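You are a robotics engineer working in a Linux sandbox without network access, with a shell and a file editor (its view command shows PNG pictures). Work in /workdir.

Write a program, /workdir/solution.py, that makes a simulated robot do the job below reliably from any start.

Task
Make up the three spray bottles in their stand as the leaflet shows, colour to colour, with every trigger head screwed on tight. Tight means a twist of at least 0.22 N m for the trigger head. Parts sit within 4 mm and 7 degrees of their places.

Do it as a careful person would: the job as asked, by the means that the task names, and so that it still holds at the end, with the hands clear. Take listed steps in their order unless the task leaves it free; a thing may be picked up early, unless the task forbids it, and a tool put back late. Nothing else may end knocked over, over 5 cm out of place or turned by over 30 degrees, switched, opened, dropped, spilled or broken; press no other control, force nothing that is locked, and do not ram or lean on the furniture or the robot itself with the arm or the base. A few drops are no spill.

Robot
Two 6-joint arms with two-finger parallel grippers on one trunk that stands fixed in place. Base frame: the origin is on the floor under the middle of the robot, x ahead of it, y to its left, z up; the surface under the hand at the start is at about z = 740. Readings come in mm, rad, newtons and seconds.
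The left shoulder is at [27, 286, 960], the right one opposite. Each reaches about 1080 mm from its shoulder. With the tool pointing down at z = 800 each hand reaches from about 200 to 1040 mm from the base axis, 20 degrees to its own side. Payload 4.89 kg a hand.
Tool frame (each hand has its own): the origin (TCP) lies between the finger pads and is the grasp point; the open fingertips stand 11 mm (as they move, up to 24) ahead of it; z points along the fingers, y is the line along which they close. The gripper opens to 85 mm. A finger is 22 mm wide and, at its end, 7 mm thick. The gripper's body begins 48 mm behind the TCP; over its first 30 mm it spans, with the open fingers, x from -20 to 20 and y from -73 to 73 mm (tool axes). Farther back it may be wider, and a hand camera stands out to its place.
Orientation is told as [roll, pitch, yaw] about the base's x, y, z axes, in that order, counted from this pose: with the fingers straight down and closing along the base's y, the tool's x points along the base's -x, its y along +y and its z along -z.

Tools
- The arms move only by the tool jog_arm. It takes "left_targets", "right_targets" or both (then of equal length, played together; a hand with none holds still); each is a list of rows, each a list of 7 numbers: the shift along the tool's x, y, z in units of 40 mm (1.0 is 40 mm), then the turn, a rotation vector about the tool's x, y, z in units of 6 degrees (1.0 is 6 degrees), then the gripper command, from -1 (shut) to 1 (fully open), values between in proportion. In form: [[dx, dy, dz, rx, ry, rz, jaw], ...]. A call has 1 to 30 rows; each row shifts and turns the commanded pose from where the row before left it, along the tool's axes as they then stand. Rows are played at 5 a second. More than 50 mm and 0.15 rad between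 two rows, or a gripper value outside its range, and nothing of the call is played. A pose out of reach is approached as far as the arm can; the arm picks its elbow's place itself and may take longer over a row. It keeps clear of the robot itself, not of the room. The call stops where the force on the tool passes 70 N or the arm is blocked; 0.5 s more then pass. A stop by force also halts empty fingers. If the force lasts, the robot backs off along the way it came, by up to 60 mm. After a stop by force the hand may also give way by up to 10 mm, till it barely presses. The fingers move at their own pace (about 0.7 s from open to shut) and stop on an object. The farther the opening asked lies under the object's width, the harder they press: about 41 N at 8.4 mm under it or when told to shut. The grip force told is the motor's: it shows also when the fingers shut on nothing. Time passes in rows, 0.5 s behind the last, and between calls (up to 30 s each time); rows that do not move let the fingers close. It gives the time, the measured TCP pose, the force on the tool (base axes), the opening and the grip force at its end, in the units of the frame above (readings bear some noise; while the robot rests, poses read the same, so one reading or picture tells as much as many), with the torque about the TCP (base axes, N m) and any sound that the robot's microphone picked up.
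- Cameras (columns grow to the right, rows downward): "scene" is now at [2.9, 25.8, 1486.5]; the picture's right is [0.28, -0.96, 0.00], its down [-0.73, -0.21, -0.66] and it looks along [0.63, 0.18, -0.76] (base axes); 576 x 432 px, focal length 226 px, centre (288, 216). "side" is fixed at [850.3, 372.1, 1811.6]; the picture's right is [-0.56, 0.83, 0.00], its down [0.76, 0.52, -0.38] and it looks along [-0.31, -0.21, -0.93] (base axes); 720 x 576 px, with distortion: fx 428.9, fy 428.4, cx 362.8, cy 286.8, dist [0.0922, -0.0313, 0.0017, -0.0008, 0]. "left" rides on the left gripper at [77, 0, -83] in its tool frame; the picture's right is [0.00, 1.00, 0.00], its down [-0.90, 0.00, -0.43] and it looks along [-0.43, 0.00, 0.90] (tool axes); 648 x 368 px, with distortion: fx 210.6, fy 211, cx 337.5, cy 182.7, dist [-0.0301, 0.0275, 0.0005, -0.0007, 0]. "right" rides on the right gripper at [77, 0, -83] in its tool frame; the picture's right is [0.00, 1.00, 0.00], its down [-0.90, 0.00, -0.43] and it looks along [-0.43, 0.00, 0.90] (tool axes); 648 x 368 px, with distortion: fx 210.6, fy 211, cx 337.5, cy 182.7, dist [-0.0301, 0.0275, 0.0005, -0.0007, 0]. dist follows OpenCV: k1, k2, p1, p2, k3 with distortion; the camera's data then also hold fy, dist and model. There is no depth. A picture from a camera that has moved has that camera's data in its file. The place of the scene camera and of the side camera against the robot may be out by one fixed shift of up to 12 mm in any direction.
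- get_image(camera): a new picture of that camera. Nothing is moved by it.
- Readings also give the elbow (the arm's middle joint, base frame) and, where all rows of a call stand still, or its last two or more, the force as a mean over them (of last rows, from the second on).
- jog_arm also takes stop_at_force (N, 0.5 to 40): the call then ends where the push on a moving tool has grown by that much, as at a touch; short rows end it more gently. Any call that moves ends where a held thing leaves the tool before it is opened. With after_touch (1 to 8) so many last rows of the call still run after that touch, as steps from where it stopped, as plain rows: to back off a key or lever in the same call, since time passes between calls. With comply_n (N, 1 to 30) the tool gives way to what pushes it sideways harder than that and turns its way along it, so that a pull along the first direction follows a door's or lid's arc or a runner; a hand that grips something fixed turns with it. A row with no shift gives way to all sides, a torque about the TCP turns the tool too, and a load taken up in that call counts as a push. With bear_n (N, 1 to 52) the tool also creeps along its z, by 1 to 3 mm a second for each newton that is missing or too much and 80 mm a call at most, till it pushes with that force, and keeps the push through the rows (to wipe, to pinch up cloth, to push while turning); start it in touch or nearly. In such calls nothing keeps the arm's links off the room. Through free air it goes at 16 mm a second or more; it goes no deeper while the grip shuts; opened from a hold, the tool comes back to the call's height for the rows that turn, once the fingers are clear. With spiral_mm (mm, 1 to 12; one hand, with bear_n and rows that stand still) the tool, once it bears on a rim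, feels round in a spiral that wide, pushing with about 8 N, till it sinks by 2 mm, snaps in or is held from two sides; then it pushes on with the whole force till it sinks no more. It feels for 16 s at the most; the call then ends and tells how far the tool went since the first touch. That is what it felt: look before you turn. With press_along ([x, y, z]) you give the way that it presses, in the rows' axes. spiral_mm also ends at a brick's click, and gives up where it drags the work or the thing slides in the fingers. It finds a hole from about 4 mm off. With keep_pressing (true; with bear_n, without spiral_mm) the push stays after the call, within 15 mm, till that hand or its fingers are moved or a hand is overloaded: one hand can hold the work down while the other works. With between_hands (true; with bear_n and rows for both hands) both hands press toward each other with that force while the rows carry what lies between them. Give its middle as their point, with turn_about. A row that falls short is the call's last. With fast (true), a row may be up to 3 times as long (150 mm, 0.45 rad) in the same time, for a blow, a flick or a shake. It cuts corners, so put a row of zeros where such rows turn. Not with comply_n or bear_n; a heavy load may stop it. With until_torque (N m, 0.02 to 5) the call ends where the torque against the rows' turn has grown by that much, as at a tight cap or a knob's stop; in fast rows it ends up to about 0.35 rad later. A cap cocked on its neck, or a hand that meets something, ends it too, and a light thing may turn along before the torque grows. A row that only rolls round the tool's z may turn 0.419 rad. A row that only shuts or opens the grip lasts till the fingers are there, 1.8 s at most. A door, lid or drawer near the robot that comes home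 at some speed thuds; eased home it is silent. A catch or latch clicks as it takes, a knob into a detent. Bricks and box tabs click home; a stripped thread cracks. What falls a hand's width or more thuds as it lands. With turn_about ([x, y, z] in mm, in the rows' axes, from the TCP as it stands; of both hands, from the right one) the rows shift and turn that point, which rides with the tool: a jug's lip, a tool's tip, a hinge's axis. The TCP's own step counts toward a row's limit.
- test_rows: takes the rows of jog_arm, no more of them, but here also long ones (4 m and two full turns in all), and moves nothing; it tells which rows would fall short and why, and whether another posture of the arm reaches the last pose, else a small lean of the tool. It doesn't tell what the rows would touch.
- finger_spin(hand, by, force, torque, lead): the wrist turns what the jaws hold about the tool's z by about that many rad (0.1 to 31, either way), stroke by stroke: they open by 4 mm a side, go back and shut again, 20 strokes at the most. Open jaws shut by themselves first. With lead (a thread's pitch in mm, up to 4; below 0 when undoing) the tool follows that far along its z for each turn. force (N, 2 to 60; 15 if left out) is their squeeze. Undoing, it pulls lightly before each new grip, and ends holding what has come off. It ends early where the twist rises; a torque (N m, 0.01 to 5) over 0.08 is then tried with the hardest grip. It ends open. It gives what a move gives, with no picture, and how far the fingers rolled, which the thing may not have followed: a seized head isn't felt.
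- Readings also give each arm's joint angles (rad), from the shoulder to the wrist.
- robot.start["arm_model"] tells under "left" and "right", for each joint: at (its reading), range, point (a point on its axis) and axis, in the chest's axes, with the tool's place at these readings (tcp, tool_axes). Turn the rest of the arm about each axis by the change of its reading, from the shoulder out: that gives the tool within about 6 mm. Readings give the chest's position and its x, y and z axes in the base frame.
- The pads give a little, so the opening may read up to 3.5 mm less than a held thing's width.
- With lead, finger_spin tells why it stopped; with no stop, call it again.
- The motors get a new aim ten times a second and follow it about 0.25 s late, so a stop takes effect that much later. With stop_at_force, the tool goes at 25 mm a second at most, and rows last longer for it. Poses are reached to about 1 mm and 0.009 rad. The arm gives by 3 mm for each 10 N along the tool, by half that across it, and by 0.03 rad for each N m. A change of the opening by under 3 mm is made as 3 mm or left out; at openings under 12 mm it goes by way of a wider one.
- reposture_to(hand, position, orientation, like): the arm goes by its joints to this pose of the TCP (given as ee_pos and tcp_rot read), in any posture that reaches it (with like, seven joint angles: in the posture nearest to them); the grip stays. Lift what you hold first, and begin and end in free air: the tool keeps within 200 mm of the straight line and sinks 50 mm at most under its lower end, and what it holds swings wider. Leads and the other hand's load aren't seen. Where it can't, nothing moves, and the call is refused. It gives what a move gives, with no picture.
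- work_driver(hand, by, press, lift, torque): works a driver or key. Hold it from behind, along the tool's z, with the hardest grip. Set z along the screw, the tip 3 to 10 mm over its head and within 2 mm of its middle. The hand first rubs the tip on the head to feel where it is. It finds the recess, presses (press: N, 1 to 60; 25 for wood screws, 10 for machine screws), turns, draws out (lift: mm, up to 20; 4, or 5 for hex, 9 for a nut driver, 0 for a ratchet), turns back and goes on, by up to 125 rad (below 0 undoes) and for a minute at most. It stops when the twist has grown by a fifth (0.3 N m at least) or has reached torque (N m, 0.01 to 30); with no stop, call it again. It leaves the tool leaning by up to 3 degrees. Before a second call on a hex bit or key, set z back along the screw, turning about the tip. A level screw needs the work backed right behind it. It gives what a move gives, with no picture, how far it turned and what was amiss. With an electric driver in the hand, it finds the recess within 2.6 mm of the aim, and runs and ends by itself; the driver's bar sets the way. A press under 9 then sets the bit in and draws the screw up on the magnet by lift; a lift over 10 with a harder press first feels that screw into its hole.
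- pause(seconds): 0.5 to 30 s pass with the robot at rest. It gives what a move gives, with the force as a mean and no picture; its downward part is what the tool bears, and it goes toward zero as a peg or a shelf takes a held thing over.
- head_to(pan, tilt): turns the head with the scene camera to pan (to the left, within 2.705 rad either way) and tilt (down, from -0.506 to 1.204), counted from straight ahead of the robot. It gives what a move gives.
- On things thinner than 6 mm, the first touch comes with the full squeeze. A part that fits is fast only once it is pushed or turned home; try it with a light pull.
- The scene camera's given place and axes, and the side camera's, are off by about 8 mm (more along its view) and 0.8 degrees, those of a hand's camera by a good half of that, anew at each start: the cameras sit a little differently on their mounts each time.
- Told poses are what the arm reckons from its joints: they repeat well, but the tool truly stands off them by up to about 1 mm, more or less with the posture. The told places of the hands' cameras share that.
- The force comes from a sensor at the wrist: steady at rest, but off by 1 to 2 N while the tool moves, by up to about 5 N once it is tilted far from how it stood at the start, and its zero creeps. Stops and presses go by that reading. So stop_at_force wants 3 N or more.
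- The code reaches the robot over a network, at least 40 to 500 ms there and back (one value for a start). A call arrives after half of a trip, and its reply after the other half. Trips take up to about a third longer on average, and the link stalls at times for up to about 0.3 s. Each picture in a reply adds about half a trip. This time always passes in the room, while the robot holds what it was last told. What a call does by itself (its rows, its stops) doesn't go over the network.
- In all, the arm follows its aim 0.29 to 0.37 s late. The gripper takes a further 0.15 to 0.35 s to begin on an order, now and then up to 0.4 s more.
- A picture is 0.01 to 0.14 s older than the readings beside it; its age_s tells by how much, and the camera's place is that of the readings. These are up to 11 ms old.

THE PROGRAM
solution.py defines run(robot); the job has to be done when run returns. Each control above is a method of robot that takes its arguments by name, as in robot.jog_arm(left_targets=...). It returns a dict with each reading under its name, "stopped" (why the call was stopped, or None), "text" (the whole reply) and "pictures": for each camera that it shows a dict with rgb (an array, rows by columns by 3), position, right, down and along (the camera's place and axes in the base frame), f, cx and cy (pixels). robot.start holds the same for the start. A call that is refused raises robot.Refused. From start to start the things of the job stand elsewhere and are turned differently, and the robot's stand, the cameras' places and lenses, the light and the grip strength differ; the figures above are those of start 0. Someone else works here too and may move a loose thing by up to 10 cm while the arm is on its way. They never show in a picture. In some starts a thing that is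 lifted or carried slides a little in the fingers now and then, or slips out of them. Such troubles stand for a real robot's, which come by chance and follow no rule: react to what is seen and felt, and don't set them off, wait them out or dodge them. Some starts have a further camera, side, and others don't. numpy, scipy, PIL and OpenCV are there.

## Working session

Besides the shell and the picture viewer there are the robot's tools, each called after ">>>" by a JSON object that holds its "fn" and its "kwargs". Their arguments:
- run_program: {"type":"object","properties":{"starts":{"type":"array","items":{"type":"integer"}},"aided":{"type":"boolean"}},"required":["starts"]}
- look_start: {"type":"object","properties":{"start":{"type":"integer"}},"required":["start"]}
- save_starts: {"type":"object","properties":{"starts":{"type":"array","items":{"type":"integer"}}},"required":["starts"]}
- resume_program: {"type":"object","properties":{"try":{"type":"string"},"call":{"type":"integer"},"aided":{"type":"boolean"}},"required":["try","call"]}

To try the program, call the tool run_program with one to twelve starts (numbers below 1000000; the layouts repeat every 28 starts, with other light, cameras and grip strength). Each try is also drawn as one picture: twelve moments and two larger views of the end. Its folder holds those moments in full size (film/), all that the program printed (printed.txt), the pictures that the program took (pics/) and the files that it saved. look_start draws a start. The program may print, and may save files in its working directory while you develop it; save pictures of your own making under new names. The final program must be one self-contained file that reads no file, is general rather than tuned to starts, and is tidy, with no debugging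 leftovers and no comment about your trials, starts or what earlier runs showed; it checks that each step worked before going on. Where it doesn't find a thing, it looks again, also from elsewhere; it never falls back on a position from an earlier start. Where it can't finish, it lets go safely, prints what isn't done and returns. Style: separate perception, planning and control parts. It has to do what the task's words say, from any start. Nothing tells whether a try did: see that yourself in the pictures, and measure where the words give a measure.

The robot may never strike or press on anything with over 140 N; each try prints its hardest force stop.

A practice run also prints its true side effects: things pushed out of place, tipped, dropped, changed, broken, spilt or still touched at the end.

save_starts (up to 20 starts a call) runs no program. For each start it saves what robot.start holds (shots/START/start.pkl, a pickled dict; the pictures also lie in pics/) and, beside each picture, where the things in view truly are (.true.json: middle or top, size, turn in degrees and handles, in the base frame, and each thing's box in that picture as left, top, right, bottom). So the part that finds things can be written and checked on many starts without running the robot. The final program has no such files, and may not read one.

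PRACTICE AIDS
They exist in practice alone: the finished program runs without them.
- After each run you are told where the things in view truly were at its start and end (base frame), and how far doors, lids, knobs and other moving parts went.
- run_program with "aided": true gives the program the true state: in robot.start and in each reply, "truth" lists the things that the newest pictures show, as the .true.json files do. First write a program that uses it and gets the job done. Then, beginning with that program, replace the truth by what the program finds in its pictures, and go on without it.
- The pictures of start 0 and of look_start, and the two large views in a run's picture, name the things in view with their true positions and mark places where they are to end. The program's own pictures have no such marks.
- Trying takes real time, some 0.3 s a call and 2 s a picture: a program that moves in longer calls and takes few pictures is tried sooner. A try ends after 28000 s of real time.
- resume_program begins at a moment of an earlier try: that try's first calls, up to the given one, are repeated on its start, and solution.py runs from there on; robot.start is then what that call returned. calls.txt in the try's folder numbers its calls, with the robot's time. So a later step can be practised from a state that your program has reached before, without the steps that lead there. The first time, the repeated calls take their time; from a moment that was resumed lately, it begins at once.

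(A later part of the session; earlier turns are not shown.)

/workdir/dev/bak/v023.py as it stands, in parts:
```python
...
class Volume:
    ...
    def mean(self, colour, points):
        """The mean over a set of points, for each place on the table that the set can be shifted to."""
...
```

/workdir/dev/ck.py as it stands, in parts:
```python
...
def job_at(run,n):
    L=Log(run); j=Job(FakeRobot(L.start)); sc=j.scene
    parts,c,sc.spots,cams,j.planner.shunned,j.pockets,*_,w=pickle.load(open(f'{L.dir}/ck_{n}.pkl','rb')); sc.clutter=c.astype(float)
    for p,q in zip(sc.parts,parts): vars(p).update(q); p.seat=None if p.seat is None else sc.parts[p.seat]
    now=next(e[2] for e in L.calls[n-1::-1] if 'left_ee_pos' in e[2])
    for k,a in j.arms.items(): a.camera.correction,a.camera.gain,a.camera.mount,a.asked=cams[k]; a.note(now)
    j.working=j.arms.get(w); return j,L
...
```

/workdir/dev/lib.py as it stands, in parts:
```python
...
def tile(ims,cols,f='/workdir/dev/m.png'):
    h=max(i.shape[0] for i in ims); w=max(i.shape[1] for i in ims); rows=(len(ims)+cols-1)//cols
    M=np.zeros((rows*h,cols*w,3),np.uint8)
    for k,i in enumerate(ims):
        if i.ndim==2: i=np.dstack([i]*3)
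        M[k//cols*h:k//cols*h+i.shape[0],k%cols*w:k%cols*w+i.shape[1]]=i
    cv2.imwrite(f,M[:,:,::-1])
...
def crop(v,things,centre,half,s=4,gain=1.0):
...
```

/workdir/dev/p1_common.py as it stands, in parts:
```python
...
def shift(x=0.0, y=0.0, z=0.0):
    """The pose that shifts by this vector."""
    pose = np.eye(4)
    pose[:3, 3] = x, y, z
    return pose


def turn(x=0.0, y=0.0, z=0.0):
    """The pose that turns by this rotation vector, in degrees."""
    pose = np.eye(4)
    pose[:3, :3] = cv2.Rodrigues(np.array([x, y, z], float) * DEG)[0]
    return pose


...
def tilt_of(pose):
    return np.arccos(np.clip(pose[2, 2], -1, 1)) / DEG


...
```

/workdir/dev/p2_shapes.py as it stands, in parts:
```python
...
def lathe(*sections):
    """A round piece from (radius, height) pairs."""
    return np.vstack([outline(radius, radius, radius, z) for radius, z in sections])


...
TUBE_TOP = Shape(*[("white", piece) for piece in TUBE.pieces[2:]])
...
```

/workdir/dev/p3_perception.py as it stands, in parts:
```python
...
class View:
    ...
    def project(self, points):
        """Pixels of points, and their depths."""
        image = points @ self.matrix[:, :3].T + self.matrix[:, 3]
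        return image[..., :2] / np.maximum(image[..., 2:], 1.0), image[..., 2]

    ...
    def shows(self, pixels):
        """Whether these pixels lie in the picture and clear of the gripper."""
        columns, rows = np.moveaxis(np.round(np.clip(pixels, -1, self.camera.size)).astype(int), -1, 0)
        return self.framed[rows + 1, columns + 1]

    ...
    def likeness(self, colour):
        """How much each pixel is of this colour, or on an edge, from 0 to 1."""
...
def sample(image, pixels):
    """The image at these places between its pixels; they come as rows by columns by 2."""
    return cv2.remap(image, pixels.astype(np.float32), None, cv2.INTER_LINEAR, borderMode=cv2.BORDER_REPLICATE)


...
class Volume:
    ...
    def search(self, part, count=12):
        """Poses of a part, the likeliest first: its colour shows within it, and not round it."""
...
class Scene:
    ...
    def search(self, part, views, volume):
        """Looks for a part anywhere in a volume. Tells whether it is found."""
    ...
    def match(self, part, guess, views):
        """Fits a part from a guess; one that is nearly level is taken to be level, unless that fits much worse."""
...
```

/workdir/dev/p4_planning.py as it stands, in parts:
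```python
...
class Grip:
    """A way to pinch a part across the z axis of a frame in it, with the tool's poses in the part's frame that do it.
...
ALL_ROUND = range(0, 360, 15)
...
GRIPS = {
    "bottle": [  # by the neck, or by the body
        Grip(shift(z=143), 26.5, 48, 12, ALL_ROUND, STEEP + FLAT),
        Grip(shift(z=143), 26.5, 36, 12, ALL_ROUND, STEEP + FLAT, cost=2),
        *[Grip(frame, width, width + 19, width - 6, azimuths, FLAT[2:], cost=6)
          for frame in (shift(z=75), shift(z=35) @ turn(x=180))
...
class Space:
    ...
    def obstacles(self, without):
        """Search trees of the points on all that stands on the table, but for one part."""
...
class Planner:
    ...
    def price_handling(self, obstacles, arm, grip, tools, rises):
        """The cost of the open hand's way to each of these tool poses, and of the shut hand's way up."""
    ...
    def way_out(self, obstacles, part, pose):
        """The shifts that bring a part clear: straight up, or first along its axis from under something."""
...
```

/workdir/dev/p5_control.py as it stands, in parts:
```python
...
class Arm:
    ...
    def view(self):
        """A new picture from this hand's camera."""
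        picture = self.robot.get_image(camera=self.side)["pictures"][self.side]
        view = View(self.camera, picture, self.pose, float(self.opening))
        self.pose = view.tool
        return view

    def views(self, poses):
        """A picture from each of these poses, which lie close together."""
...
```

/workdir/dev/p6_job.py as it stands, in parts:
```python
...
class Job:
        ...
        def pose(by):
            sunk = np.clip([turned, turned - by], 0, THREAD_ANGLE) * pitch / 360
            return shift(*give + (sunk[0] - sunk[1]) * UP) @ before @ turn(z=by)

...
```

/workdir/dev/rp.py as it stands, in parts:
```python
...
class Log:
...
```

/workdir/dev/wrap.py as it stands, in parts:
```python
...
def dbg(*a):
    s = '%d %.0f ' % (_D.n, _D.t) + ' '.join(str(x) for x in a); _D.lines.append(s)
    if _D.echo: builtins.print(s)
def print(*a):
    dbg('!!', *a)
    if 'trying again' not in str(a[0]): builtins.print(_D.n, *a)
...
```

>>> {"fn": "run_program", "kwargs": {"starts": [1056,1023,1063,1019,1049,74,9,72], "aided": true}}

```text
start 1056: the program ran to its end; ended at 1494 s after 905 calls; force stops 0; side effects: none; picture: runs/044_start1056/film.png
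truly, at the start (base frame, mm): bottle stand middle [525.0, 264.0, 763.0], turned -82.0 degrees; washroom refill bottle middle [479.0, 602.0, 834.0], turned -91.0 degrees; warning collar middle [342.0, 332.0, 745.0], turned 154.0 degrees; dip tube middle [390.0, -100.0, 835.0], turned -90.0 degrees; glass refill bottle middle [788.0, 643.0, 762.0], turned -152.0 degrees; warning collar middle [560.0, 685.0, 745.0], turned 177.0 degrees; dip tube middle [485.0, -100.0, 835.0], turned -90.0 degrees; counter refill bottle middle [496.0, 784.0, 762.0], turned -178.0 degrees; warning collar middle [382.0, 247.0, 745.0], turned -157.0 degrees; dip tube middle [580.0, -100.0, 835.0], turned -90.0 degrees; trigger head middle [443.0, -166.0, 761.0], turned -101.0 degrees; trigger head middle [387.0, 118.0, 757.0], turned 15.0 degrees; trigger head middle [485.0, 6.0, 782.0], turned 180.0 degrees; cistern block box middle [610.0, -235.0, 781.0], turned -86.0 degrees; cistern block box middle [700.0, -230.0, 781.0], turned -96.0 degrees; yellow display tray left inner wall middle [655.0, -331.0, 741.0], turned to 0.0 degrees (shut 90.0, open 0.0)
truly, at the end (base frame, mm): bottle stand middle [525.0, 263.0, 763.0], turned -82.0 degrees; washroom refill bottle middle [510.0, 377.0, 839.0], turned -83.0 degrees; warning collar middle [525.0, 264.0, 899.0], turned 142.0 degrees; dip tube middle [525.0, 264.0, 854.0], turned -41.0 degrees; glass refill bottle middle [525.0, 264.0, 839.0], turned 96.0 degrees; warning collar middle [539.0, 149.0, 899.0], turned 122.0 degrees; dip tube middle [510.0, 376.0, 854.0], turned -41.0 degrees; counter refill bottle middle [540.0, 149.0, 839.0], turned 99.0 degrees; warning collar middle [510.0, 376.0, 899.0], turned -135.0 degrees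; dip tube middle [539.0, 149.0, 854.0], turned -60.0 degrees; trigger head middle [494.0, 375.0, 940.0], turned -82.0 degrees; trigger head middle [509.0, 262.0, 940.0], turned -83.0 degrees; trigger head middle [524.0, 148.0, 940.0], turned -86.0 degrees; bleach ticket middle [536.0, 872.0, 771.0], turned -90.0 degrees; cistern block box middle [560.0, -825.0, 781.0], turned -87.0 degrees; toilet cleaner ticket middle [584.0, 872.0, 771.0], turned -90.0 degrees
truly, parts that move: yellow display tray left inner wall turns from 90 (shut) to 0 (open) degrees: 0 at the start, 0 to 0 on the way, 0 at the end; yellow display tray left front ear turns from 90 (shut) to 0 (open) degrees: 0 at the start, 0 to 0 on the way, 0 at the end; yellow display tray left wall top turns from 90 (shut) to 0 (open) degrees: 0 at the start, 0 to 0 on the way, 0 at the end; yellow display tray right front ear turns from 90 (shut) to 0 (open) degrees: 0 at the start, 0 to 0 on the way, 0 at the end
905 All three bottles are made up.
calls 905 robot s 1494 real s 2424

start 1023: the program ran to its end; ended at 1936 s after 1061 calls; force stops 0; side effects: none; picture: runs/044_start1023/film.png
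truly, at the start (base frame, mm): bottle stand middle [461.0, 180.0, 763.0], turned 21.0 degrees; washroom refill bottle middle [485.0, 555.0, 834.0], turned -90.0 degrees; warning collar middle [359.0, 488.0, 753.0], turned -56.0 degrees; dip tube middle [377.0, -143.0, 835.0], turned -94.0 degrees; glass refill bottle middle [596.0, 425.0, 834.0], turned 37.0 degrees; warning collar middle [636.0, 653.0, 745.0], turned -11.0 degrees; dip tube middle [472.0, -149.0, 835.0], turned -94.0 degrees; counter refill bottle middle [449.0, 348.0, 826.0], turned -140.0 degrees; warning collar middle [685.0, 516.0, 745.0], turned -125.0 degrees; dip tube middle [567.0, -155.0, 835.0], turned -94.0 degrees; trigger head middle [644.0, -98.0, 762.0], turned -25.0 degrees; trigger head middle [283.0, -162.0, 760.0], turned -125.0 degrees; trigger head middle [479.0, -43.0, 782.0], turned 176.0 degrees; cistern block box middle [610.0, -285.0, 781.0], turned -86.0 degrees; cistern block box middle [700.0, -280.0, 781.0], turned -96.0 degrees; trigger board middle [476.0, -89.0, 764.0], turned -94.0 degrees
truly, at the end (base frame, mm): bottle stand middle [461.0, 180.0, 763.0], turned 21.0 degrees; washroom refill bottle middle [353.0, 138.0, 839.0], turned -159.0 degrees; warning collar middle [353.0, 138.0, 899.0], turned -122.0 degrees; dip tube middle [353.0, 137.0, 854.0], turned -80.0 degrees; glass refill bottle middle [461.0, 180.0, 839.0], turned 21.0 degrees; warning collar middle [570.0, 221.0, 899.0], turned -47.0 degrees; dip tube middle [461.0, 180.0, 854.0], turned -52.0 degrees; counter refill bottle middle [569.0, 221.0, 839.0], turned -160.0 degrees; warning collar middle [460.0, 181.0, 899.0], turned -162.0 degrees; dip tube middle [569.0, 221.0, 854.0],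 turned -52.0 degrees; trigger head middle [359.0, 122.0, 940.0], turned 21.0 degrees; trigger head middle [467.0, 165.0, 940.0], turned 22.0 degrees; trigger head middle [575.0, 206.0, 940.0], turned 21.0 degrees; bleach ticket middle [536.0, 822.0, 771.0], turned -90.0 degrees; toilet cleaner ticket middle [584.0, 822.0, 771.0], turned -90.0 degrees; small floor cleaner bottle middle [666.0, 840.0, 829.0], turned -100.0 degrees
truly, parts that move: yellow display tray left front ear turns from 90 (shut) to 0 (open) degrees: 0 at the start, 0 to 0 on the way, 0 at the end; yellow display tray left inner wall turns from 90 (shut) to 0 (open) degrees: 0 at the start, 0 to 0 on the way, 0 at the end; yellow display tray right front ear turns from 90 (shut) to 0 (open) degrees: 0 at the start, 0 to 0 on the way, 0 at the end
1061 All three bottles are made up.
calls 1061 robot s 1936 real s 3024

start 1063: the program ran to its end; ended at 1927 s after 1179 calls; force stops 0; side effects: none; picture: runs/044_start1063/film.png
truly, at the start (base frame, mm): bottle stand middle [499.0, 228.0, 763.0], turned -91.0 degrees; washroom refill bottle middle [435.0, 555.0, 834.0], turned -90.0 degrees; warning collar middle [398.0, 172.0, 745.0], turned -81.0 degrees; dip tube middle [309.0, -173.0, 835.0], turned -96.0 degrees; glass refill bottle middle [687.0, 460.0, 773.0], turned -122.0 degrees; warning collar middle [401.0, 264.0, 745.0], turned 66.0 degrees; dip tube middle [403.0, -183.0, 835.0], turned -96.0 degrees; counter refill bottle middle [400.0, 727.0, 762.0], turned -149.0 degrees; warning collar middle [253.0, 461.0, 745.0], turned -82.0 degrees; dip tube middle [498.0, -194.0, 835.0], turned -96.0 degrees; trigger head middle [593.0, -166.0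, 760.0], turned -31.0 degrees; trigger head middle [270.0, 6.0, 759.0], turned 84.0 degrees; trigger head middle [438.0, -98.0, 782.0], turned -168.0 degrees; cistern block box middle [650.0, -280.0, 781.0], turned -96.0 degrees; cistern block box middle [560.0, -285.0, 781.0], turned -86.0 degrees; yellow display tray left inner wall middle [605.0, -381.0, 741.0], turned to 0.0 degrees (shut 90.0, open 0.0)
truly, at the end (base frame, mm): bottle stand middle [499.0, 228.0, 763.0], turned -91.0 degrees; washroom refill bottle middle [501.0, 343.0, 839.0], turned -93.0 degrees; warning collar middle [497.0, 115.0, 899.0], turned -90.0 degrees; dip tube middle [501.0, 344.0, 854.0], turned 148.0 degrees; glass refill bottle middle [499.0, 229.0, 839.0], turned -92.0 degrees; warning collar middle [498.0, 229.0, 899.0], turned 64.0 degrees; dip tube middle [497.0, 114.0, 854.0], turned -45.0 degrees; counter refill bottle middle [498.0, 114.0, 839.0], turned 89.0 degrees; warning collar middle [500.0, 342.0, 899.0], turned -106.0 degrees; dip tube middle [499.0, 228.0, 854.0], turned -56.0 degrees; trigger head middle [484.0, 343.0, 940.0], turned -90.0 degrees; trigger head middle [482.0, 229.0, 940.0], turned -90.0 degrees; trigger head middle [481.0, 114.0, 940.0], turned -90.0 degrees; bleach ticket middle [486.0, 822.0, 771.0], turned -90.0 degrees; toilet cleaner ticket middle [534.0, 822.0, 771.0], turned -90.0 degrees; small floor cleaner bottle middle [616.0, 840.0, 829.0], turned -100.0 degrees
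truly, parts that move: yellow display tray left inner wall turns from 90 (shut) to 0 (open) degrees: 0 at the start, 0 to 0 on the way, 0 at the end; yellow display tray left front ear turns from 90 (shut) to 0 (open) degrees: 0 at the start, 0 to 0 on the way, 0 at the end; yellow display tray right front ear turns from 90 (shut) to 0 (open) degrees: 0 at the start, 0 to 0 on the way, 0 at the end; yellow display tray front wall turns from 90 (shut) to 0 (open) degrees: 0 at the start, 0 to 0 on the way, 0 at the end
1179 All three bottles are made up.
calls 1179 robot s 1927 real s 3040

start 1019: the program ran to its end; ended at 1562 s after 914 calls; force stops 0; side effects: none; picture: runs/044_start1019/film.png
truly, at the start (base frame, mm): bottle stand middle [525.0, 111.0, 763.0], turned -93.0 degrees; washroom refill bottle middle [485.0, 455.0, 834.0], turned -90.0 degrees; warning collar middle [360.0, 304.0, 752.0], turned 163.0 degrees; dip tube middle [406.0, -287.0, 835.0], turned -93.0 degrees; glass refill bottle middle [616.0, 195.0, 826.0], turned 91.0 degrees; warning collar middle [587.0, 322.0, 753.0], turned -164.0 degrees; dip tube middle [501.0, -292.0, 835.0], turned -93.0 degrees; counter refill bottle middle [584.0, 640.0, 772.0], turned -154.0 degrees; warning collar middle [347.0, 377.0, 753.0], turned 106.0 degrees; dip tube middle [596.0, -298.0, 835.0], turned -93.0 degrees; trigger head middle [318.0, -314.0, 760.0], turned 174.0 degrees; trigger head middle [402.0, 170.0, 757.0], turned 45.0 degrees; trigger head middle [460.0, -226.0, 765.0], turned 0.0 degrees; cistern block box middle [610.0, -385.0, 781.0], turned -86.0 degrees; cistern block box middle [700.0, -380.0, 781.0], turned -96.0 degrees; yellow display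 tray left inner wall middle [655.0, -481.0, 741.0], turned to 0.0 degrees (shut 90.0, open 0.0)
truly, at the end (base frame, mm): bottle stand middle [525.0, 111.0, 763.0], turned -93.0 degrees; washroom refill bottle middle [531.0, 226.0, 839.0], turned -93.0 degrees; warning collar middle [526.0, 112.0, 899.0], turned 137.0 degrees; dip tube middle [526.0, 112.0, 854.0], turned -61.0 degrees; glass refill bottle middle [526.0, 111.0, 839.0], turned 87.0 degrees; warning collar middle [519.0, -5.0, 899.0], turned 174.0 degrees; dip tube middle [531.0, 225.0, 854.0], turned -60.0 degrees; counter refill bottle middle [519.0, -5.0, 839.0], turned 87.0 degrees; warning collar middle [532.0, 226.0, 899.0], turned 82.0 degrees; dip tube middle [520.0, -5.0, 854.0], turned -64.0 degrees; trigger head middle [515.0, 227.0, 940.0], turned -92.0 degrees; trigger head middle [509.0, 112.0, 940.0], turned -93.0 degrees; trigger head middle [503.0, -4.0, 940.0], turned -92.0 degrees; bleach ticket middle [532.0, 722.0, 771.0], turned -90.0 degrees; bathroom cleaner ticket middle [536.0, 818.0, 771.0], turned -90.0 degrees; toilet cleaner ticket middle [584.0, 722.0, 771.0], turned -90.0 degrees
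truly, parts that move: yellow display tray left inner wall turns from 90 (shut) to 0 (open) degrees: 0 at the start, 0 to 0 on the way, 0 at the end; yellow display tray front wall turns from 90 (shut) to 0 (open) degrees: 0 at the start, 0 to 0 on the way, 0 at the end; yellow display tray left front ear turns from 90 (shut) to 0 (open) degrees: 0 at the start, 0 to 0 on the way, 0 at the end
914 All three bottles are made up.
calls 914 robot s 1562 real s 2582

start 1049: the program ran to its end; ended at 1350 s after 843 calls; force stops 0; side effects: none; picture: runs/044_start1049/film.png
truly, at the start (base frame, mm): bottle stand middle [448.0, 158.0, 763.0], turned -90.0 degrees; washroom refill bottle middle [422.0, 505.0, 834.0], turned -84.0 degrees; warning collar middle [325.0, 33.0, 745.0], turned 113.0 degrees; dip tube middle [335.0, -211.0, 835.0], turned -87.0 degrees; glass refill bottle middle [627.0, 519.0, 826.0], turned 78.0 degrees; warning collar middle [552.0, 352.0, 750.0], turned -32.0 degrees; dip tube middle [430.0, -205.0, 835.0], turned -87.0 degrees; counter refill bottle middle [310.0, 223.0, 826.0], turned 117.0 degrees; warning collar middle [313.0, 566.0, 750.0], turned 156.0 degrees; dip tube middle [525.0, -200.0, 835.0], turned -87.0 degrees; trigger head middle [351.0, -293.0, 757.0], turned 93.0 degrees; trigger head middle [272.0, -125.0, 762.0], turned 28.0 degrees; trigger head middle [424.0, -99.0, 782.0], turned -177.0 degrees; spray leaflet middle [744.0, 148.0, 873.0], turned -81.0 degrees; cistern block box middle [650.0, -330.0, 781.0], turned -96.0 degrees; cistern block box middle [560.0, -335.0, 781.0], turned -86.0 degrees
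truly, at the end (base frame, mm): bottle stand middle [448.0, 158.0, 763.0], turned -90.0 degrees; washroom refill bottle middle [448.0, 273.0, 839.0], turned -91.0 degrees; warning collar middle [449.0, 43.0, 899.0], turned 100.0 degrees; dip tube middle [449.0, 43.0, 854.0], turned -53.0 degrees; glass refill bottle middle [448.0, 158.0, 839.0], turned 90.0 degrees; warning collar middle [448.0, 158.0, 899.0], turned -41.0 degrees; dip tube middle [448.0, 158.0, 854.0], turned -66.0 degrees; counter refill bottle middle [449.0, 43.0, 839.0], turned 90.0 degrees; warning collar middle [449.0, 273.0, 899.0], turned 72.0 degrees; dip tube middle [448.0, 274.0, 854.0], turned -54.0 degrees; trigger head middle [432.0, 273.0, 940.0], turned -89.0 degrees; trigger head middle [432.0, 158.0, 940.0], turned -90.0 degrees; trigger head middle [432.0, 43.0, 940.0], turned -90.0 degrees; bleach ticket middle [486.0, 772.0, 771.0], turned -90.0 degrees; small floor cleaner bottle middle [616.0, 790.0, 829.0], turned -100.0 degrees; bathroom cleaner ticket middle [486.0, 868.0, 771.0], turned -90.0 degrees
truly, parts that move: yellow display tray left inner wall turns from 90 (shut) to 0 (open) degrees: 0 at the start, 0 to 0 on the way, 0 at the end; yellow display tray left front ear turns from 90 (shut) to 0 (open) degrees: 0 at the start, 0 to 0 on the way, 0 at the end; yellow display tray front wall turns from 90 (shut) to 0 (open) degrees: 0 at the start, 0 to 0 on the way, 0 at the end; yellow display tray right front ear turns from 90 (shut) to 0 (open) degrees: 0 at the start, 0 to 0 on the way, 0 at the end
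843 All three bottles are made up.
calls 843 robot s 1350 real s 2248

start 74: the program ran to its end; ended at 619 s after 385 calls; force stops 0; side effects: none; picture: runs/044_start74/film.png
truly, at the start (base frame, mm): bottle stand middle [484.0, 121.0, 763.0], turned -97.0 degrees; washroom refill bottle middle [435.0, 455.0, 834.0], turned -90.0 degrees; warning collar middle [263.0, 558.0, 745.0], turned -47.0 degrees; dip tube middle [325.0, -249.0, 835.0], turned -91.0 degrees; glass refill bottle middle [300.0, 242.0, 826.0], turned 144.0 degrees; warning collar middle [273.0, 469.0, 751.0], turned -81.0 degrees; dip tube middle [420.0, -250.0, 835.0], turned -91.0 degrees; counter refill bottle middle [277.0, 137.0, 826.0], turned 51.0 degrees; warning collar middle [303.0, 386.0, 753.0], turned 23.0 degrees; dip tube middle [515.0, -251.0, 835.0], turned -91.0 degrees; trigger head middle [400.0, -326.0, 760.0], turned -31.0 degrees; trigger head middle [318.0, -98.0, 764.0], turned -22.0 degrees; trigger head middle [466.0, -202.0, 765.0], turned -180.0 degrees; cistern block box middle [560.0, -385.0, 781.0], turned -86.0 degrees; spray leaflet middle [758.0, 118.0, 873.0], turned -83.0 degrees; cistern block box middle [650.0, -380.0, 781.0], turned -96.0 degrees
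truly, at the end (base frame, mm): bottle stand middle [484.0, 121.0, 763.0], turned -97.0 degrees; washroom refill bottle middle [499.0, 236.0, 839.0], turned -93.0 degrees; warning collar middle [263.0, 558.0, 745.0], turned -47.0 degrees; dip tube middle [325.0, -249.0, 835.0], turned -91.0 degrees; glass refill bottle middle [562.0, 181.0, 790.0], turned 54.0 degrees; warning collar middle [273.0, 469.0, 751.0], turned -81.0 degrees; dip tube middle [420.0, -250.0, 835.0], turned -91.0 degrees; counter refill bottle middle [470.0, 6.0, 839.0], turned 83.0 degrees; warning collar middle [303.0, 386.0, 753.0], turned 23.0 degrees; dip tube middle [515.0, -251.0, 835.0], turned -91.0 degrees; trigger head middle [400.0, -326.0, 760.0], turned -31.0 degrees; trigger head middle [318.0, -98.0, 764.0], turned -22.0 degrees; trigger head middle [466.0, -202.0, 765.0], turned -180.0 degrees; bleach ticket middle [486.0, 722.0, 771.0], turned -90.0 degrees; small floor cleaner bottle middle [616.0, 740.0, 829.0], turned -100.0 degrees; toilet cleaner ticket middle [534.0, 722.0, 771.0], turned -90.0 degrees
truly, parts that move: yellow display tray left inner wall turns from 90 (shut) to 0 (open) degrees: 0 at the start, 0 to 0 on the way, 0 at the end; yellow display tray front wall turns from 90 (shut) to 0 (open) degrees: 0 at the start, 0 to 0 on the way, 0 at the end; yellow display tray right front ear turns from 90 (shut) to 0 (open) degrees: 0 at the start, 0 to 0 on the way, 0 at the end
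383 Giving up: the bottles could not all be fitted
385 Not done: blue bottle, red head, blue head, green head, collar, collar, collar, tube, tube, tube
calls 385 robot s 619 real s 915

start 9: the program ran to its end; ended at 1818 s after 1023 calls; force stops 0; side effects: none; picture: runs/044_start9/film.png
truly, at the start (base frame, mm): bottle stand middle [641.0, 158.0, 763.0], turned -91.0 degrees; washroom refill bottle middle [535.0, 419.0, 834.0], turned -141.0 degrees; warning collar middle [419.0, 195.0, 745.0], turned 174.0 degrees; dip tube middle [465.0, -207.0, 835.0], turned -86.0 degrees; glass refill bottle middle [455.0, 585.0, 826.0], turned -17.0 degrees; warning collar middle [522.0, 144.0, 745.0], turned -92.0 degrees; dip tube middle [560.0, -200.0, 835.0], turned -86.0 degrees; counter refill bottle middle [665.0, 674.0, 762.0], turned 146.0 degrees; warning collar middle [654.0, 432.0, 753.0], turned 8.0 degrees; dip tube middle [655.0, -193.0, 835.0], turned -86.0 degrees; trigger head middle [647.0, -87.0, 782.0], turned -176.0 degrees; trigger head middle [742.0, -183.0, 760.0], turned 4.0 degrees; trigger head middle [553.0, -94.0, 782.0], turned -176.0 degrees; cistern block box middle [710.0, -335.0, 781.0], turned -86.0 degrees; cistern block box middle [800.0, -330.0, 781.0], turned -96.0 degrees; trigger board middle [556.0, -140.0, 764.0], turned -86.0 degrees
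truly, at the end (base frame, mm): bottle stand middle [642.0, 158.0, 763.0], turned -91.0 degrees; washroom refill bottle middle [644.0, 273.0, 839.0], turned -92.0 degrees; warning collar middle [640.0, 43.0, 899.0], turned 145.0 degrees; dip tube middle [639.0, 43.0, 854.0], turned -66.0 degrees; glass refill bottle middle [641.0, 159.0, 839.0], turned -92.0 degrees; warning collar middle [642.0, 160.0, 899.0], turned -99.0 degrees; dip tube middle [642.0, 158.0, 854.0], turned -53.0 degrees; counter refill bottle middle [639.0, 43.0, 839.0], turned -93.0 degrees; warning collar middle [645.0, 273.0, 899.0], turned -1.0 degrees; dip tube middle [644.0, 273.0, 854.0], turned -47.0 degrees; trigger head middle [627.0, 273.0, 940.0], turned -91.0 degrees; trigger head middle [625.0, 159.0, 940.0], turned -91.0 degrees; trigger head middle [623.0, 43.0, 940.0], turned -90.0 degrees
truly, parts that move: yellow display tray left front ear turns from 90 (shut) to 0 (open) degrees: 0 at the start, 0 to 0 on the way, 0 at the end; yellow display tray left inner wall turns from 90 (shut) to 0 (open) degrees: 0 at the start, 0 to 0 on the way, 0 at the end
1023 All three bottles are made up.
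calls 1023 robot s 1818 real s 2859

start 72: the program ran to its end; ended at 1941 s after 1183 calls; force stops 0; side effects: none; picture: runs/044_start72/film.png
truly, at the start (base frame, mm): bottle stand middle [550.0, 102.0, 763.0], turned -89.0 degrees; washroom refill bottle middle [535.0, 455.0, 834.0], turned -90.0 degrees; warning collar middle [456.0, 280.0, 745.0], turned -69.0 degrees; dip tube middle [396.0, -247.0, 835.0], turned -93.0 degrees; glass refill bottle middle [379.0, 237.0, 826.0], turned -62.0 degrees; warning collar middle [596.0, 555.0, 745.0], turned -130.0 degrees; dip tube middle [491.0, -251.0, 835.0], turned -93.0 degrees; counter refill bottle middle [659.0, 271.0, 826.0], turned 107.0 degrees; warning collar middle [690.0, 407.0, 752.0], turned 102.0 degrees; dip tube middle [586.0, -256.0, 835.0], turned -93.0 degrees; trigger head middle [342.0, -329.0, 757.0], turned -102.0 degrees; trigger head middle [531.0, -305.0, 762.0], turned -93.0 degrees; trigger head middle [496.0, -145.0, 782.0], turned 177.0 degrees; cistern block box middle [660.0, -385.0, 781.0], turned -86.0 degrees; trigger board middle [494.0, -192.0, 764.0], turned -93.0 degrees; spray leaflet middle [837.0, 83.0, 873.0], turned -81.0 degrees
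truly, at the end (base frame, mm): bottle stand middle [550.0, 102.0, 763.0], turned -89.0 degrees; washroom refill bottle middle [549.0, 218.0, 839.0], turned -90.0 degrees; warning collar middle [549.0, 218.0, 899.0], turned -95.0 degrees; dip tube middle [550.0, 218.0, 854.0], turned -60.0 degrees; glass refill bottle middle [551.0, 103.0, 839.0], turned -86.0 degrees; warning collar middle [551.0, 104.0, 899.0], turned -169.0 degrees; dip tube middle [491.0, -251.0, 835.0], turned -93.0 degrees; counter refill bottle middle [552.0, -13.0, 839.0], turned 90.0 degrees; warning collar middle [552.0, -12.0, 899.0], turned 59.0 degrees; dip tube middle [551.0, -12.0, 854.0], turned -71.0 degrees; trigger head middle [532.0, 217.0, 940.0], turned -88.0 degrees; trigger head middle [550.0, 119.0, 939.0], turned -179.0 degrees; trigger head middle [535.0, -13.0, 940.0], turned -89.0 degrees; bleach ticket middle [586.0, 722.0, 771.0], turned -90.0 degrees; bathroom cleaner ticket middle [586.0, 818.0, 771.0], turned -90.0 degrees
truly, parts that move: yellow display tray left inner wall turns from 90 (shut) to 0 (open) degrees: 0 at the start, 0 to 0 on the way, 0 at the end; yellow display tray left front ear turns from 90 (shut) to 0 (open) degrees: 0 at the start, 0 to 0 on the way, 0 at the end; yellow display tray front wall turns from 90 (shut) to 0 (open) degrees: 0 at the start, 0 to 0 on the way, 0 at the end
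1183 All three bottles are made up.
calls 1183 robot s 1940 real s 3568
```

```bash
cd /workdir; echo == 74; awk '$1>=120' runs/044_start74/dbg.txt | grep -v "twist\|still\|stopped in row\|CK" | cut -c1-160 | head -42; echo == 72; grep -n "tube\|INJECT\|!!\|SCREWED\|ANEW\|sits" runs/044_start72/dbg.txt | grep -v "CK\|take_in" | cut -d: -f2- | cut -c1-140 | awk '$1>=370'
```

```text
== 74
124 198 marks ['red', 'blue', 'green'] 5.5
124 198 stand {'red': -115.0, 'blue': 0.0, 'green': 115.0} [484.1 121.  762.9] y-97 t0 err [ 0.1  0.  -0.1] (y-97 t0)
135 216 close red bottle True 0.82 0.82 [434.7 455.6 830.7] y90 t0 err [-0.3  0.6 -3.3] (y-90 t0)
153 249  held 0.61 0.74 (19 fits) d [-0.5  0.  -0.2] [-0.1  1.5  0. ] [498.3 232.7 907.5] y82 t2 err [-0.7  0.7 -1.5] (y-98 t1)
153 249  seat stand True 0.87 [483.8 121.7 762.6] y-97 t0 err [-0.2  0.7 -0.4] (y-97 t0)
155 257  put o 25.0 rel target [-0.1  0.5 -1.5]
158 261  sits True 0.65 [498.4 235.7 839. ] y83 t0 err [-0.6  0.7 -0. ] (y-97 t0)
168 280 close blue bottle True 0.72 0.64 [300.4 242.7 826. ] y145 t0 err [0.4 0.7 0. ] (y144 t0)
182 316 INJECT stand [50. 34.  0.] 4 room 65 blue bottle
192 329 !! blue bottle: it slipped out of the fingers; trying again
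192 329 FIND blue bottle [535. 155. 906.]
200 338  sits False 0.00 [533.3 155.4 838.9] y-94 t0 err [-28.7 -25.6  48.9] (y54 t117)
207 344 take_in missing ['blue bottle'] 41363
227 380 take_in missing ['blue bottle'] 44549
234 390 take_in missing ['blue bottle'] 46911
241 399 take_in missing ['blue bottle'] 48712
255 419 take_in missing ['blue bottle'] 50630
273 450 close green bottle True 0.76 0.66 [277.4 137.  826. ] y50 t0 err [ 0.4 -0.   0. ] (y51 t0)
292 486  held 0.50 0.52 (19 fits) d [0.1 0.1 0.1] [-0.1  0.1 -0.1] [527.5  40.9 905.6] y87 t0 err [ 0.5 -0.1 -0.4] (y88 t1)
292 486  seat stand False 0.04 [533.4 155.4 762.6] y-94 t0 err [49.4 34.4 -0.4] (y-97 t0)
299 495 close stand False 0.04 0.50 (12 fits) [533.4 155.4 762.6] y-94 t0 err [49.4 34.4 -0.4] (y-97 t0)
299 495  sits False 0.01 [533.4 155.4 762.6] y-94 t0 err [49.4 34.4 -0.4] (y-97 t0)
306 503 close stand True 0.05 0.54 (13 fits) [484.9 120.8 762.7] y-97 t0 err [ 0.9 -0.2 -0.3] (y-97 t0)
311 510  held 0.58 0.60 (19 fits) d [-0.1  0.  -0. ] [-0.   0.  -0.1] [469.9   6.1 906.6] y83 t0 err [ 0.9  0.1 -0.4] (y83 t0)
311 510  seat stand True 0.56 [485.1 121.  762.6] y-98 t0 err [ 1.1  0.  -0.4] (y-97 t0)
313 518  put o 25.0 rel target [ 0.1 -0.9 -0.5]
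316 521  sits True 0.57 [470.1   7.  838.8] y82 t0 err [ 0.1  1.  -0.2] (y83 t0)
324 530 close blue bottle True 0.62 [562.  181.2 789.8] y-21 t116 err [-0.   0.2 -0.2] (y54 t117)
324 530 !! blue bottle: no room to take it; trying again
331 539 close blue bottle True 0.64 [562.1 181.3 790.4] y-21 t117 err [0.1 0.3 0.4] (y54 t117)
331 539 !! blue bottle: no room to take it; trying again
338 547 close blue bottle True 0.65 [562.  181.5 790.4] y-20 t117 err [0.  0.5 0.4] (y54 t117)
338 547 !! blue bottle: no room to take it; trying again
347 566 close blue bottle True 0.68 [561.5 181.6 790.5] y-20 t117 err [-0.5  0.6  0.5] (y54 t117)
347 566 !! blue bottle: no room to take it; trying again
354 575 close blue bottle True 0.71 [561.1 181.6 790.2] y-21 t116 err [-0.9  0.6  0.2] (y54 t117)
354 575 !! blue bottle: no room to take it; trying again
361 585 close blue bottle True 0.56 [561.2 181.3 790.7] y-20 t117 err [-0.8  0.3  0.7] (y54 t117)
361 585 !! blue bottle: no room to take it; trying again
368 593 close blue bottle True 0.54 [561.2 181.7 790.3] y-20 t116 err [-0.8  0.7  0.3] (y54 t117)
368 593 !! blue bottle: no room to take it; trying again
375 602 close blue bottle True 0.71 [561.3 181.6 791. ] y-20 t117 err [-0.7  0.6  1. ] (y54 t117)
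== 72
371 523 close tube False 0.26 0.26 (51 fits) [ 585.3 -256.7  835.9] y-0 t0 err [-0.7 -0.7  0.9] (y-93 t0)
379 530 close tube False 0.28 0.28 (50 fits) [ 585.3 -256.7  835.9] y-0 t0 err [-0.7 -0.7  0.9] (y-93 t0)
387 538 close tube False 0.25 0.25 (50 fits) [ 585.3 -256.7  835.9] y-0 t0 err [-0.7 -0.7  0.9] (y-93 t0)
395 546 close tube True 0.30 [ 588.  -254.8  840.1] y-0 t0 err [2.  1.2 5.1] (y-93 t0)
427 601  sits True 0.37 [550.5 -12.  852.9] y29 t0 err [-1.5 -0.  -1.1] (y-64 t0)
437 619 close tube True 0.63 [ 396.1 -246.2  835. ] y0 t0 err [0.1 0.8 0. ] (y-93 t0)
449 644 INJECT stand [ 55. -21.   0.] -3 room 57 tube
482 696  sits True 0.68 [547.4 216.9 852.8] y46 t0 err [-0.6 -0.1 -1.2] (y-47 t0)
521 754  sits True 0.57 [536.6 -13.9 945.6] y-82 t0 err [ 0.6  0.1 -0.4] (y-82 t0)
580 866  sits True 0.73 [536.4 -12.4 939.8] y-89 t0 err [ 1.4  0.6 -0.2] (y-89 t0)
580 866 SCREWED green head turned 740.7 True [536.4 -12.4 939.8] y-89 t0 err [ 1.4  0.6 -0.2] (y-89 t0)
630 950  sits True 0.66 [556.4 204.1 945.9] y40 t0 err [-2.6 -0.9 -0.1] (y40 t0)
653 982  ANEW -121.2
694 1086  sits True 0.59 [533.9 217.2 939.2] y-89 t0 err [ 1.9  0.2 -0.8] (y-89 t0)
694 1086 SCREWED red head turned 739.4 True [533.9 217.2 939.2] y-89 t0 err [ 1.9  0.2 -0.8] (y-89 t0)
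748 1165  sits True 0.26 [545.6 116.9 946. ] y-168 t0 err [-0.4 -2.1 -0. ] (y-167 t0)
777 1205  ANEW 83.4
856 1345  sits True 0.66 [548.5 118.9 939.8] y-178 t0 err [-0.5 -0.1  0.8] (y-178 t0)
856 1345 SCREWED blue head turned 833.7 False [548.5 118.9 939.8] y-178 t0 err [-0.5 -0.1  0.8] (y-178 t0)
938 1500  ANEW -42.9
1018 1640  sits True 0.68 [548.9 119.  939.1] y-178 t0 err [-0.1 -0.   0.1] (y-178 t0)
1018 1640 SCREWED blue head turned 833.5 False [548.9 119.  939.1] y-178 t0 err [-0.1 -0.   0.1] (y-178 t0)
1100 1794  ANEW -42.7
1181 1936  sits True 0.70 [549.3 118.8 939. ] y-179 t0 err [-0.7 -0.2 -0. ] (y-179 t0)
1181 1936 SCREWED blue head turned 834.2 True [549.3 118.8 939. ] y-179 t0 err [-0.7 -0.2 -0. ] (y-179 t0)
1183 1940 !! All three bottles are made up.
```

```bash
cd /workdir; grep "FIND\|!!\|INJECT\|sits" runs/044_start72/dbg.txt | awk '$1<430' | cut -c1-140; awk '$1>=395 && $1<=430' runs/044_start72/dbg.txt | grep -v "stopped in row\|CK" | cut -c1-150; cd dev; cat > q8.py <<'E'
from ck import *
L=Log('044_start72'); n=int(sys.argv[1]); ims=[]
for v in L.views(n-6,n)[-3:]:
    ims.append(crop(v,[(TUBE_TOP,shift(550,102,766))],(550,102,926),45,4))
L=Log('044_start74')
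for n in (324,361):
    v=L.view(n); ims.append(crop(v,[],(560,181,790),110,180/110))
ims.append(cv2.resize(cv2.imread(sorted(glob.glob('/workdir/runs/044_start74/film/*'))[-3])[:,:,::-1],(360,270)))
tile(ims,3)
E
OMP_NUM_THREADS=1 python q8.py $(grep "sits" ../runs/044_start72/dbg.txt | awk '$1<371' | tail -1 | cut -d' ' -f1)
```

```text
156 196  sits True 0.63 [548.1 217.  838.8] y91 t0 err [ 0.1 -1.  -0.2] (y-89 t0)
199 258  sits True 0.53 [548.8 101.6 839.1] y91 t0 err [-0.2 -1.4  0.1] (y-87 t0)
223 296 INJECT stand [72. -6.  0.] 10 room 57 green bottle
245 323  sits True 0.63 [551.3 -12.7 839.2] y91 t0 err [-0.7 -0.7  0.2] (y90 t0)
277 378  sits True 0.73 [551.4 -12.  898.6] y-44 t0 err [-0.6 -1.  -0.4] (y58 t0)
299 415 INJECT stand [ 55. -16.   0.] 1 room 59 collar
322 444  sits True 0.74 [549.5 103.5 898.7] y-41 t0 err [-0.5  0.5 -0.3] (y-171 t0)
356 505  sits True 0.78 [547.5 218.1 898.5] y-14 t0 err [-0.5  1.1 -0.5] (y-85 t0)
356 505 FIND tube [520. 150. 740.]
364 511  sits True 0.26 [549.5 103.4 853. ] y94 t0 err [ 58.5 354.4  18. ] (y-93 t0)
427 601  sits True 0.37 [550.5 -12.  852.9] y29 t0 err [-1.5 -0.  -1.1] (y-64 t0)
395 546 close tube True 0.30 [ 588.  -254.8  840.1] y-0 t0 err [2.  1.2 5.1] (y-93 t0)
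400 552  still True 0.35 0.28 [ 585.8 -256.5  837.6] y-0 t1 err [-0.2 -0.5  2.6] (y-93 t0)
403 558  still True 0.45 0.32 [ 585.3 -256.8  837. ] y-0 t1 err [-0.7 -0.8  2. ] (y-93 t0)
413 573  seat green bottle True 0.51 [550.5 -12.1 838.6] y89 t0 err [-1.5 -0.1 -0.4] (y90 t0)
421 581  frame 0.66 [ 0.1 -0.1  0. ] sight [-0.48 -0.82 -0.33] y [0.49 0.87 0.  ]
421 581  held 0.54 0.58 (22 fits) d [-0.1  0.   0.1] [-0.   0.5  0. ] [ 550.8  -11.  1024.6] y31 t0 err [-0.2 -1.   1.6] (y-62 t1)
424 598  put o 10.0 rel target [1.7 0.3 2.4]
427 601  sits True 0.37 [550.5 -12.  852.9] y29 t0 err [-1.5 -0.  -1.1] (y-64 t0)
```

View /workdir/dev/m.png

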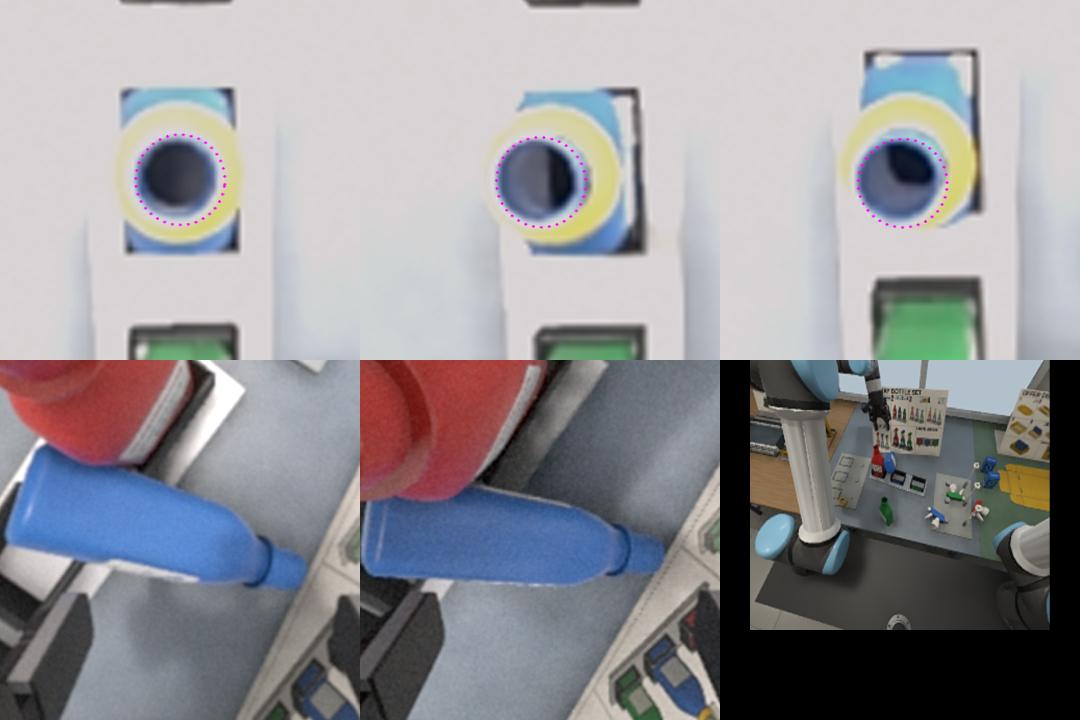

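```bash
cd /workdir/dev; cat > q9.py <<'E'
from ck import *
j,L=job_at('044_start74',324); p=j.scene.bottles['blue']; P=j.planner
print(pz(p.shape,p.pose), p.pose[:3,:3]); ob=P.space.obstacles(p); lift=P.way_out(ob,p,p.pose); print(lift)
def best(g):
    out=[]
    for arm in P.arms:
        c=P.price_handling(ob,arm,g,p.pose@g.poses,lift); k=c.argmin(); out.append('%s %.1f L%d tilt%.0f'%(arm.side[0],c[k],g.leans[k],180-tilt_of(p.pose@g.poses[k])))
    return out
for g in GRIPS['bottle']: print(best(g))
print('neck',best(Grip(shift(z=147),26.5,38,12,ALL_ROUND,(90,-90,105,-105,118,-118))))
for z in (60,75,85):
  for op in (62,53):
    print(z,op,'top',best(Grip(shift(z=z),43,op,37,(0,180),(45,-45,60,-60,75,-75,90,-90))),'base',best(Grip(shift(z=z+18)@turn(x=180),43,op,37,(0,180),(45,-45,60,-60,75,-75,90,-90))))
E
OMP_NUM_THREADS=1 python q9.py
```

```text
[562.  181.2 789.8] yaw -20.8 tilt 116.1 [[-0.34 -0.3   0.89]
 [-0.5   0.86  0.1 ]
 [-0.8  -0.41 -0.44]]
[[ 0.  0. 35.]]
['l inf L0 tilt116', 'r inf L0 tilt116']
['l inf L0 tilt116', 'r inf L0 tilt116']
['l inf L60 tilt156', 'r inf L60 tilt156']
['l inf L60 tilt125', 'r inf L60 tilt125']
['l inf L120 tilt118', 'r inf L120 tilt118']
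['l inf L120 tilt55', 'r inf L120 tilt55']
neck ['l 0.0 L118 tilt16', 'r 0.0 L118 tilt16']
60 62 top ['l inf L45 tilt151', 'r inf L45 tilt151'] base ['l inf L135 tilt105', 'r inf L135 tilt105']
60 53 top ['l inf L45 tilt151', 'r inf L45 tilt151'] base ['l inf L135 tilt105', 'r inf L135 tilt105']
75 62 top ['l inf L45 tilt151', 'r inf L45 tilt151'] base ['l inf L135 tilt105', 'r inf L135 tilt105']
75 53 top ['l inf L45 tilt151', 'r inf L45 tilt151'] base ['l inf L135 tilt105', 'r inf L135 tilt105']
85 62 top ['l inf L45 tilt151', 'r inf L45 tilt151'] base ['l 5.9 L105 tilt28', 'r inf L135 tilt105']
85 53 top ['l inf L45 tilt151', 'r inf L45 tilt151'] base ['l 5.9 L105 tilt28', 'r inf L135 tilt105']
```

```bash
cd /workdir/dev; cat > q10.py <<'E'
from rp import *
import re
pos,neg=[],[]
for d in sorted(glob.glob('/workdir/runs/044_*')+glob.glob('/workdir/runs/035_*')):
    L=Log(os.path.basename(d)); kind=None
    for l in open(d+'/dbg.txt'):
        m=re.search(r'PICK (?:\w+ )?(bottle|collar|tube|head) ',l)
        if m: kind=m[1]
        m=re.match(r'(\d+) \d+  sits True (\S+) \[([^\]]*)\]',l)
        if m and kind in('tube','collar'):
            v=L.view(int(m[1])); c=np.array(m[3].split(),float); px=v.project(lathe((7.5,0))+(c[0],c[1],927))[0]
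            if v.shows(px).mean()<.5: continue
            val=np.median(sample(v.likeness('white'),px[None]))
            (pos if kind=='tube' else neg).append((round(float(val),2),os.path.basename(d)[9:],int(m[1])))
pos.sort(); neg.sort(); print(len(pos),pos[:8],pos[len(pos)//2]); print(len(neg),neg[-8:])
E
OMP_NUM_THREADS=1 python q10.py
```

```text
44 [(0.0, '1063', 642), (0.64, '1063', 486), (0.68, '65', 461), (0.69, '1063', 564), (0.69, '62', 362), (0.69, '68', 388), (0.7, '62', 402), (0.71, '65', 421)] (0.8, '9', 564)
46 [(0.0, '72', 356), (0.0, '72', 364), (0.0, '78', 310), (0.0, '78', 347), (0.0, '78', 380), (0.0, '9', 419), (0.0, '9', 450), (0.0, '9', 484)]
```

```bash
cd /workdir; awk '$1>=590 && $1<=660' runs/044_start1063/dbg.txt | grep -v "stopped in row\|CK\|twist" | cut -c1-150; grep -c . runs/044_start1063/dbg.txt; grep "!!" runs/044_start{1056,1023,1063,1019,1049,9}/dbg.txt | cut -c15-120; cd dev; cat > q11.py <<'E'
from rp import *
L=Log('044_start1063'); ims=[]
for v in L.views(636,642):
    ims.append(crop(v,[(TUBE_TOP,shift(501,343,766))],(501,343,926),60,3))
tile(ims,3)
E
OMP_NUM_THREADS=1 python q11.py
```

```text
590 958  seat red bottle True  [422.  309.1 839.1] y97 t0 err [-79.  -33.9   0.1] (y-91 t0)
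598 966  frame 0.00 [0. 0. 0.] sight [ 0.58 -0.77 -0.27] y [-0.6  0.8  0. ]
598 966  held 0.26 0.34 (22 fits) d [ 0.1 -0.   0.4] [ 0.  -0.6 -0. ] [ 423.3  310.1 1025.8] y112 t1 err [ 0.3  1.1 -0.2] (y175 t0)
607 985  seat red bottle False  [422.  309.1 839.1] y97 t0 err [-79.  -33.9   0.1] (y-91 t0)
614 992 close stand True 0.01 0.57 (7 fits) [497.6 228.1 762.7] y-91 t0 err [-1.4  0.1 -0.3] (y-91 t0)
619 1000  seat red bottle False  [498.9 343.1 839.1] y89 t0 err [-2.1  0.1  0.1] (y-91 t0)
626 1006 close stand True 0.62 [498.4 227.6 762.8] y-91 t0 err [-0.6 -0.4 -0.2] (y-91 t0)
636 1018  frame 0.56 [ 1.8  1.3 -0.1] sight [ 0.49 -0.72 -0.48] y [-0.49  0.87  0.01]
636 1018  held 0.07 0.40 (22 fits) d [-3.  -0.   0.3] [ 0.  10.  -0.4] [ 486.4  334.8 1026.3] y104 t10 err [-0.6  0.8  0.3] (y167 t10)
639 1033  put o 9.7 rel target [-0.2 -0.3  0.3]
642 1035  sits True 0.16 [499.7 342.6 853.4] y104 t0 err [-0.3 -0.4 -0.6] (y167 t0)
654 1058 close green head True 0.71 0.70 [438.9 -98.5 780.6] y-169 t0 err [ 0.9 -0.5 -1.4] (y-169 t0)
659 1064  still True 0.76 0.73 0.71 [439.1 -98.6 781.2] y-169 t0 err [ 1.1 -0.6 -0.8] (y-169 t0)
398
1056/dbg.txt:905 1494 !! All three bottles are made up.
1023/dbg.txt:338 551 !! collar: the stand can't be made out; trying again
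1023/dbg.txt:411 679 !! collar: the stand can't be made out; trying again
1023/dbg.txt:485 810 !! collar: the stand can't be made out; trying again
1023/dbg.txt:933 1694 !! red head: it has been moved; trying again
1023/dbg.txt:1061 1936 !! All three bottles are made up.
1063/dbg.txt:414 644 !! collar: no way there; trying again
1063/dbg.txt:510 817 !! tube: it slipped out of the fingers; trying again
1063/dbg.txt:864 1395 !! blue head: it slipped out of the fingers; trying again
1063/dbg.txt:1179 1927 !! All three bottles are made up.
1019/dbg.txt:914 1562 !! All three bottles are made up.
1049/dbg.txt:729 1145 !! blue head: it isn't between the fingers; trying again
1049/dbg.txt:843 1350 !! All three bottles are made up.
9/dbg.txt:278 436 !! green bottle: the stand can't be made out; trying again
9/dbg.txt:578 990 !! tube: it has been moved; trying again
9/dbg.txt:700 1191 !! red head: it has been moved; trying again
9/dbg.txt:1023 1818 !! All three bottles are made up.
```

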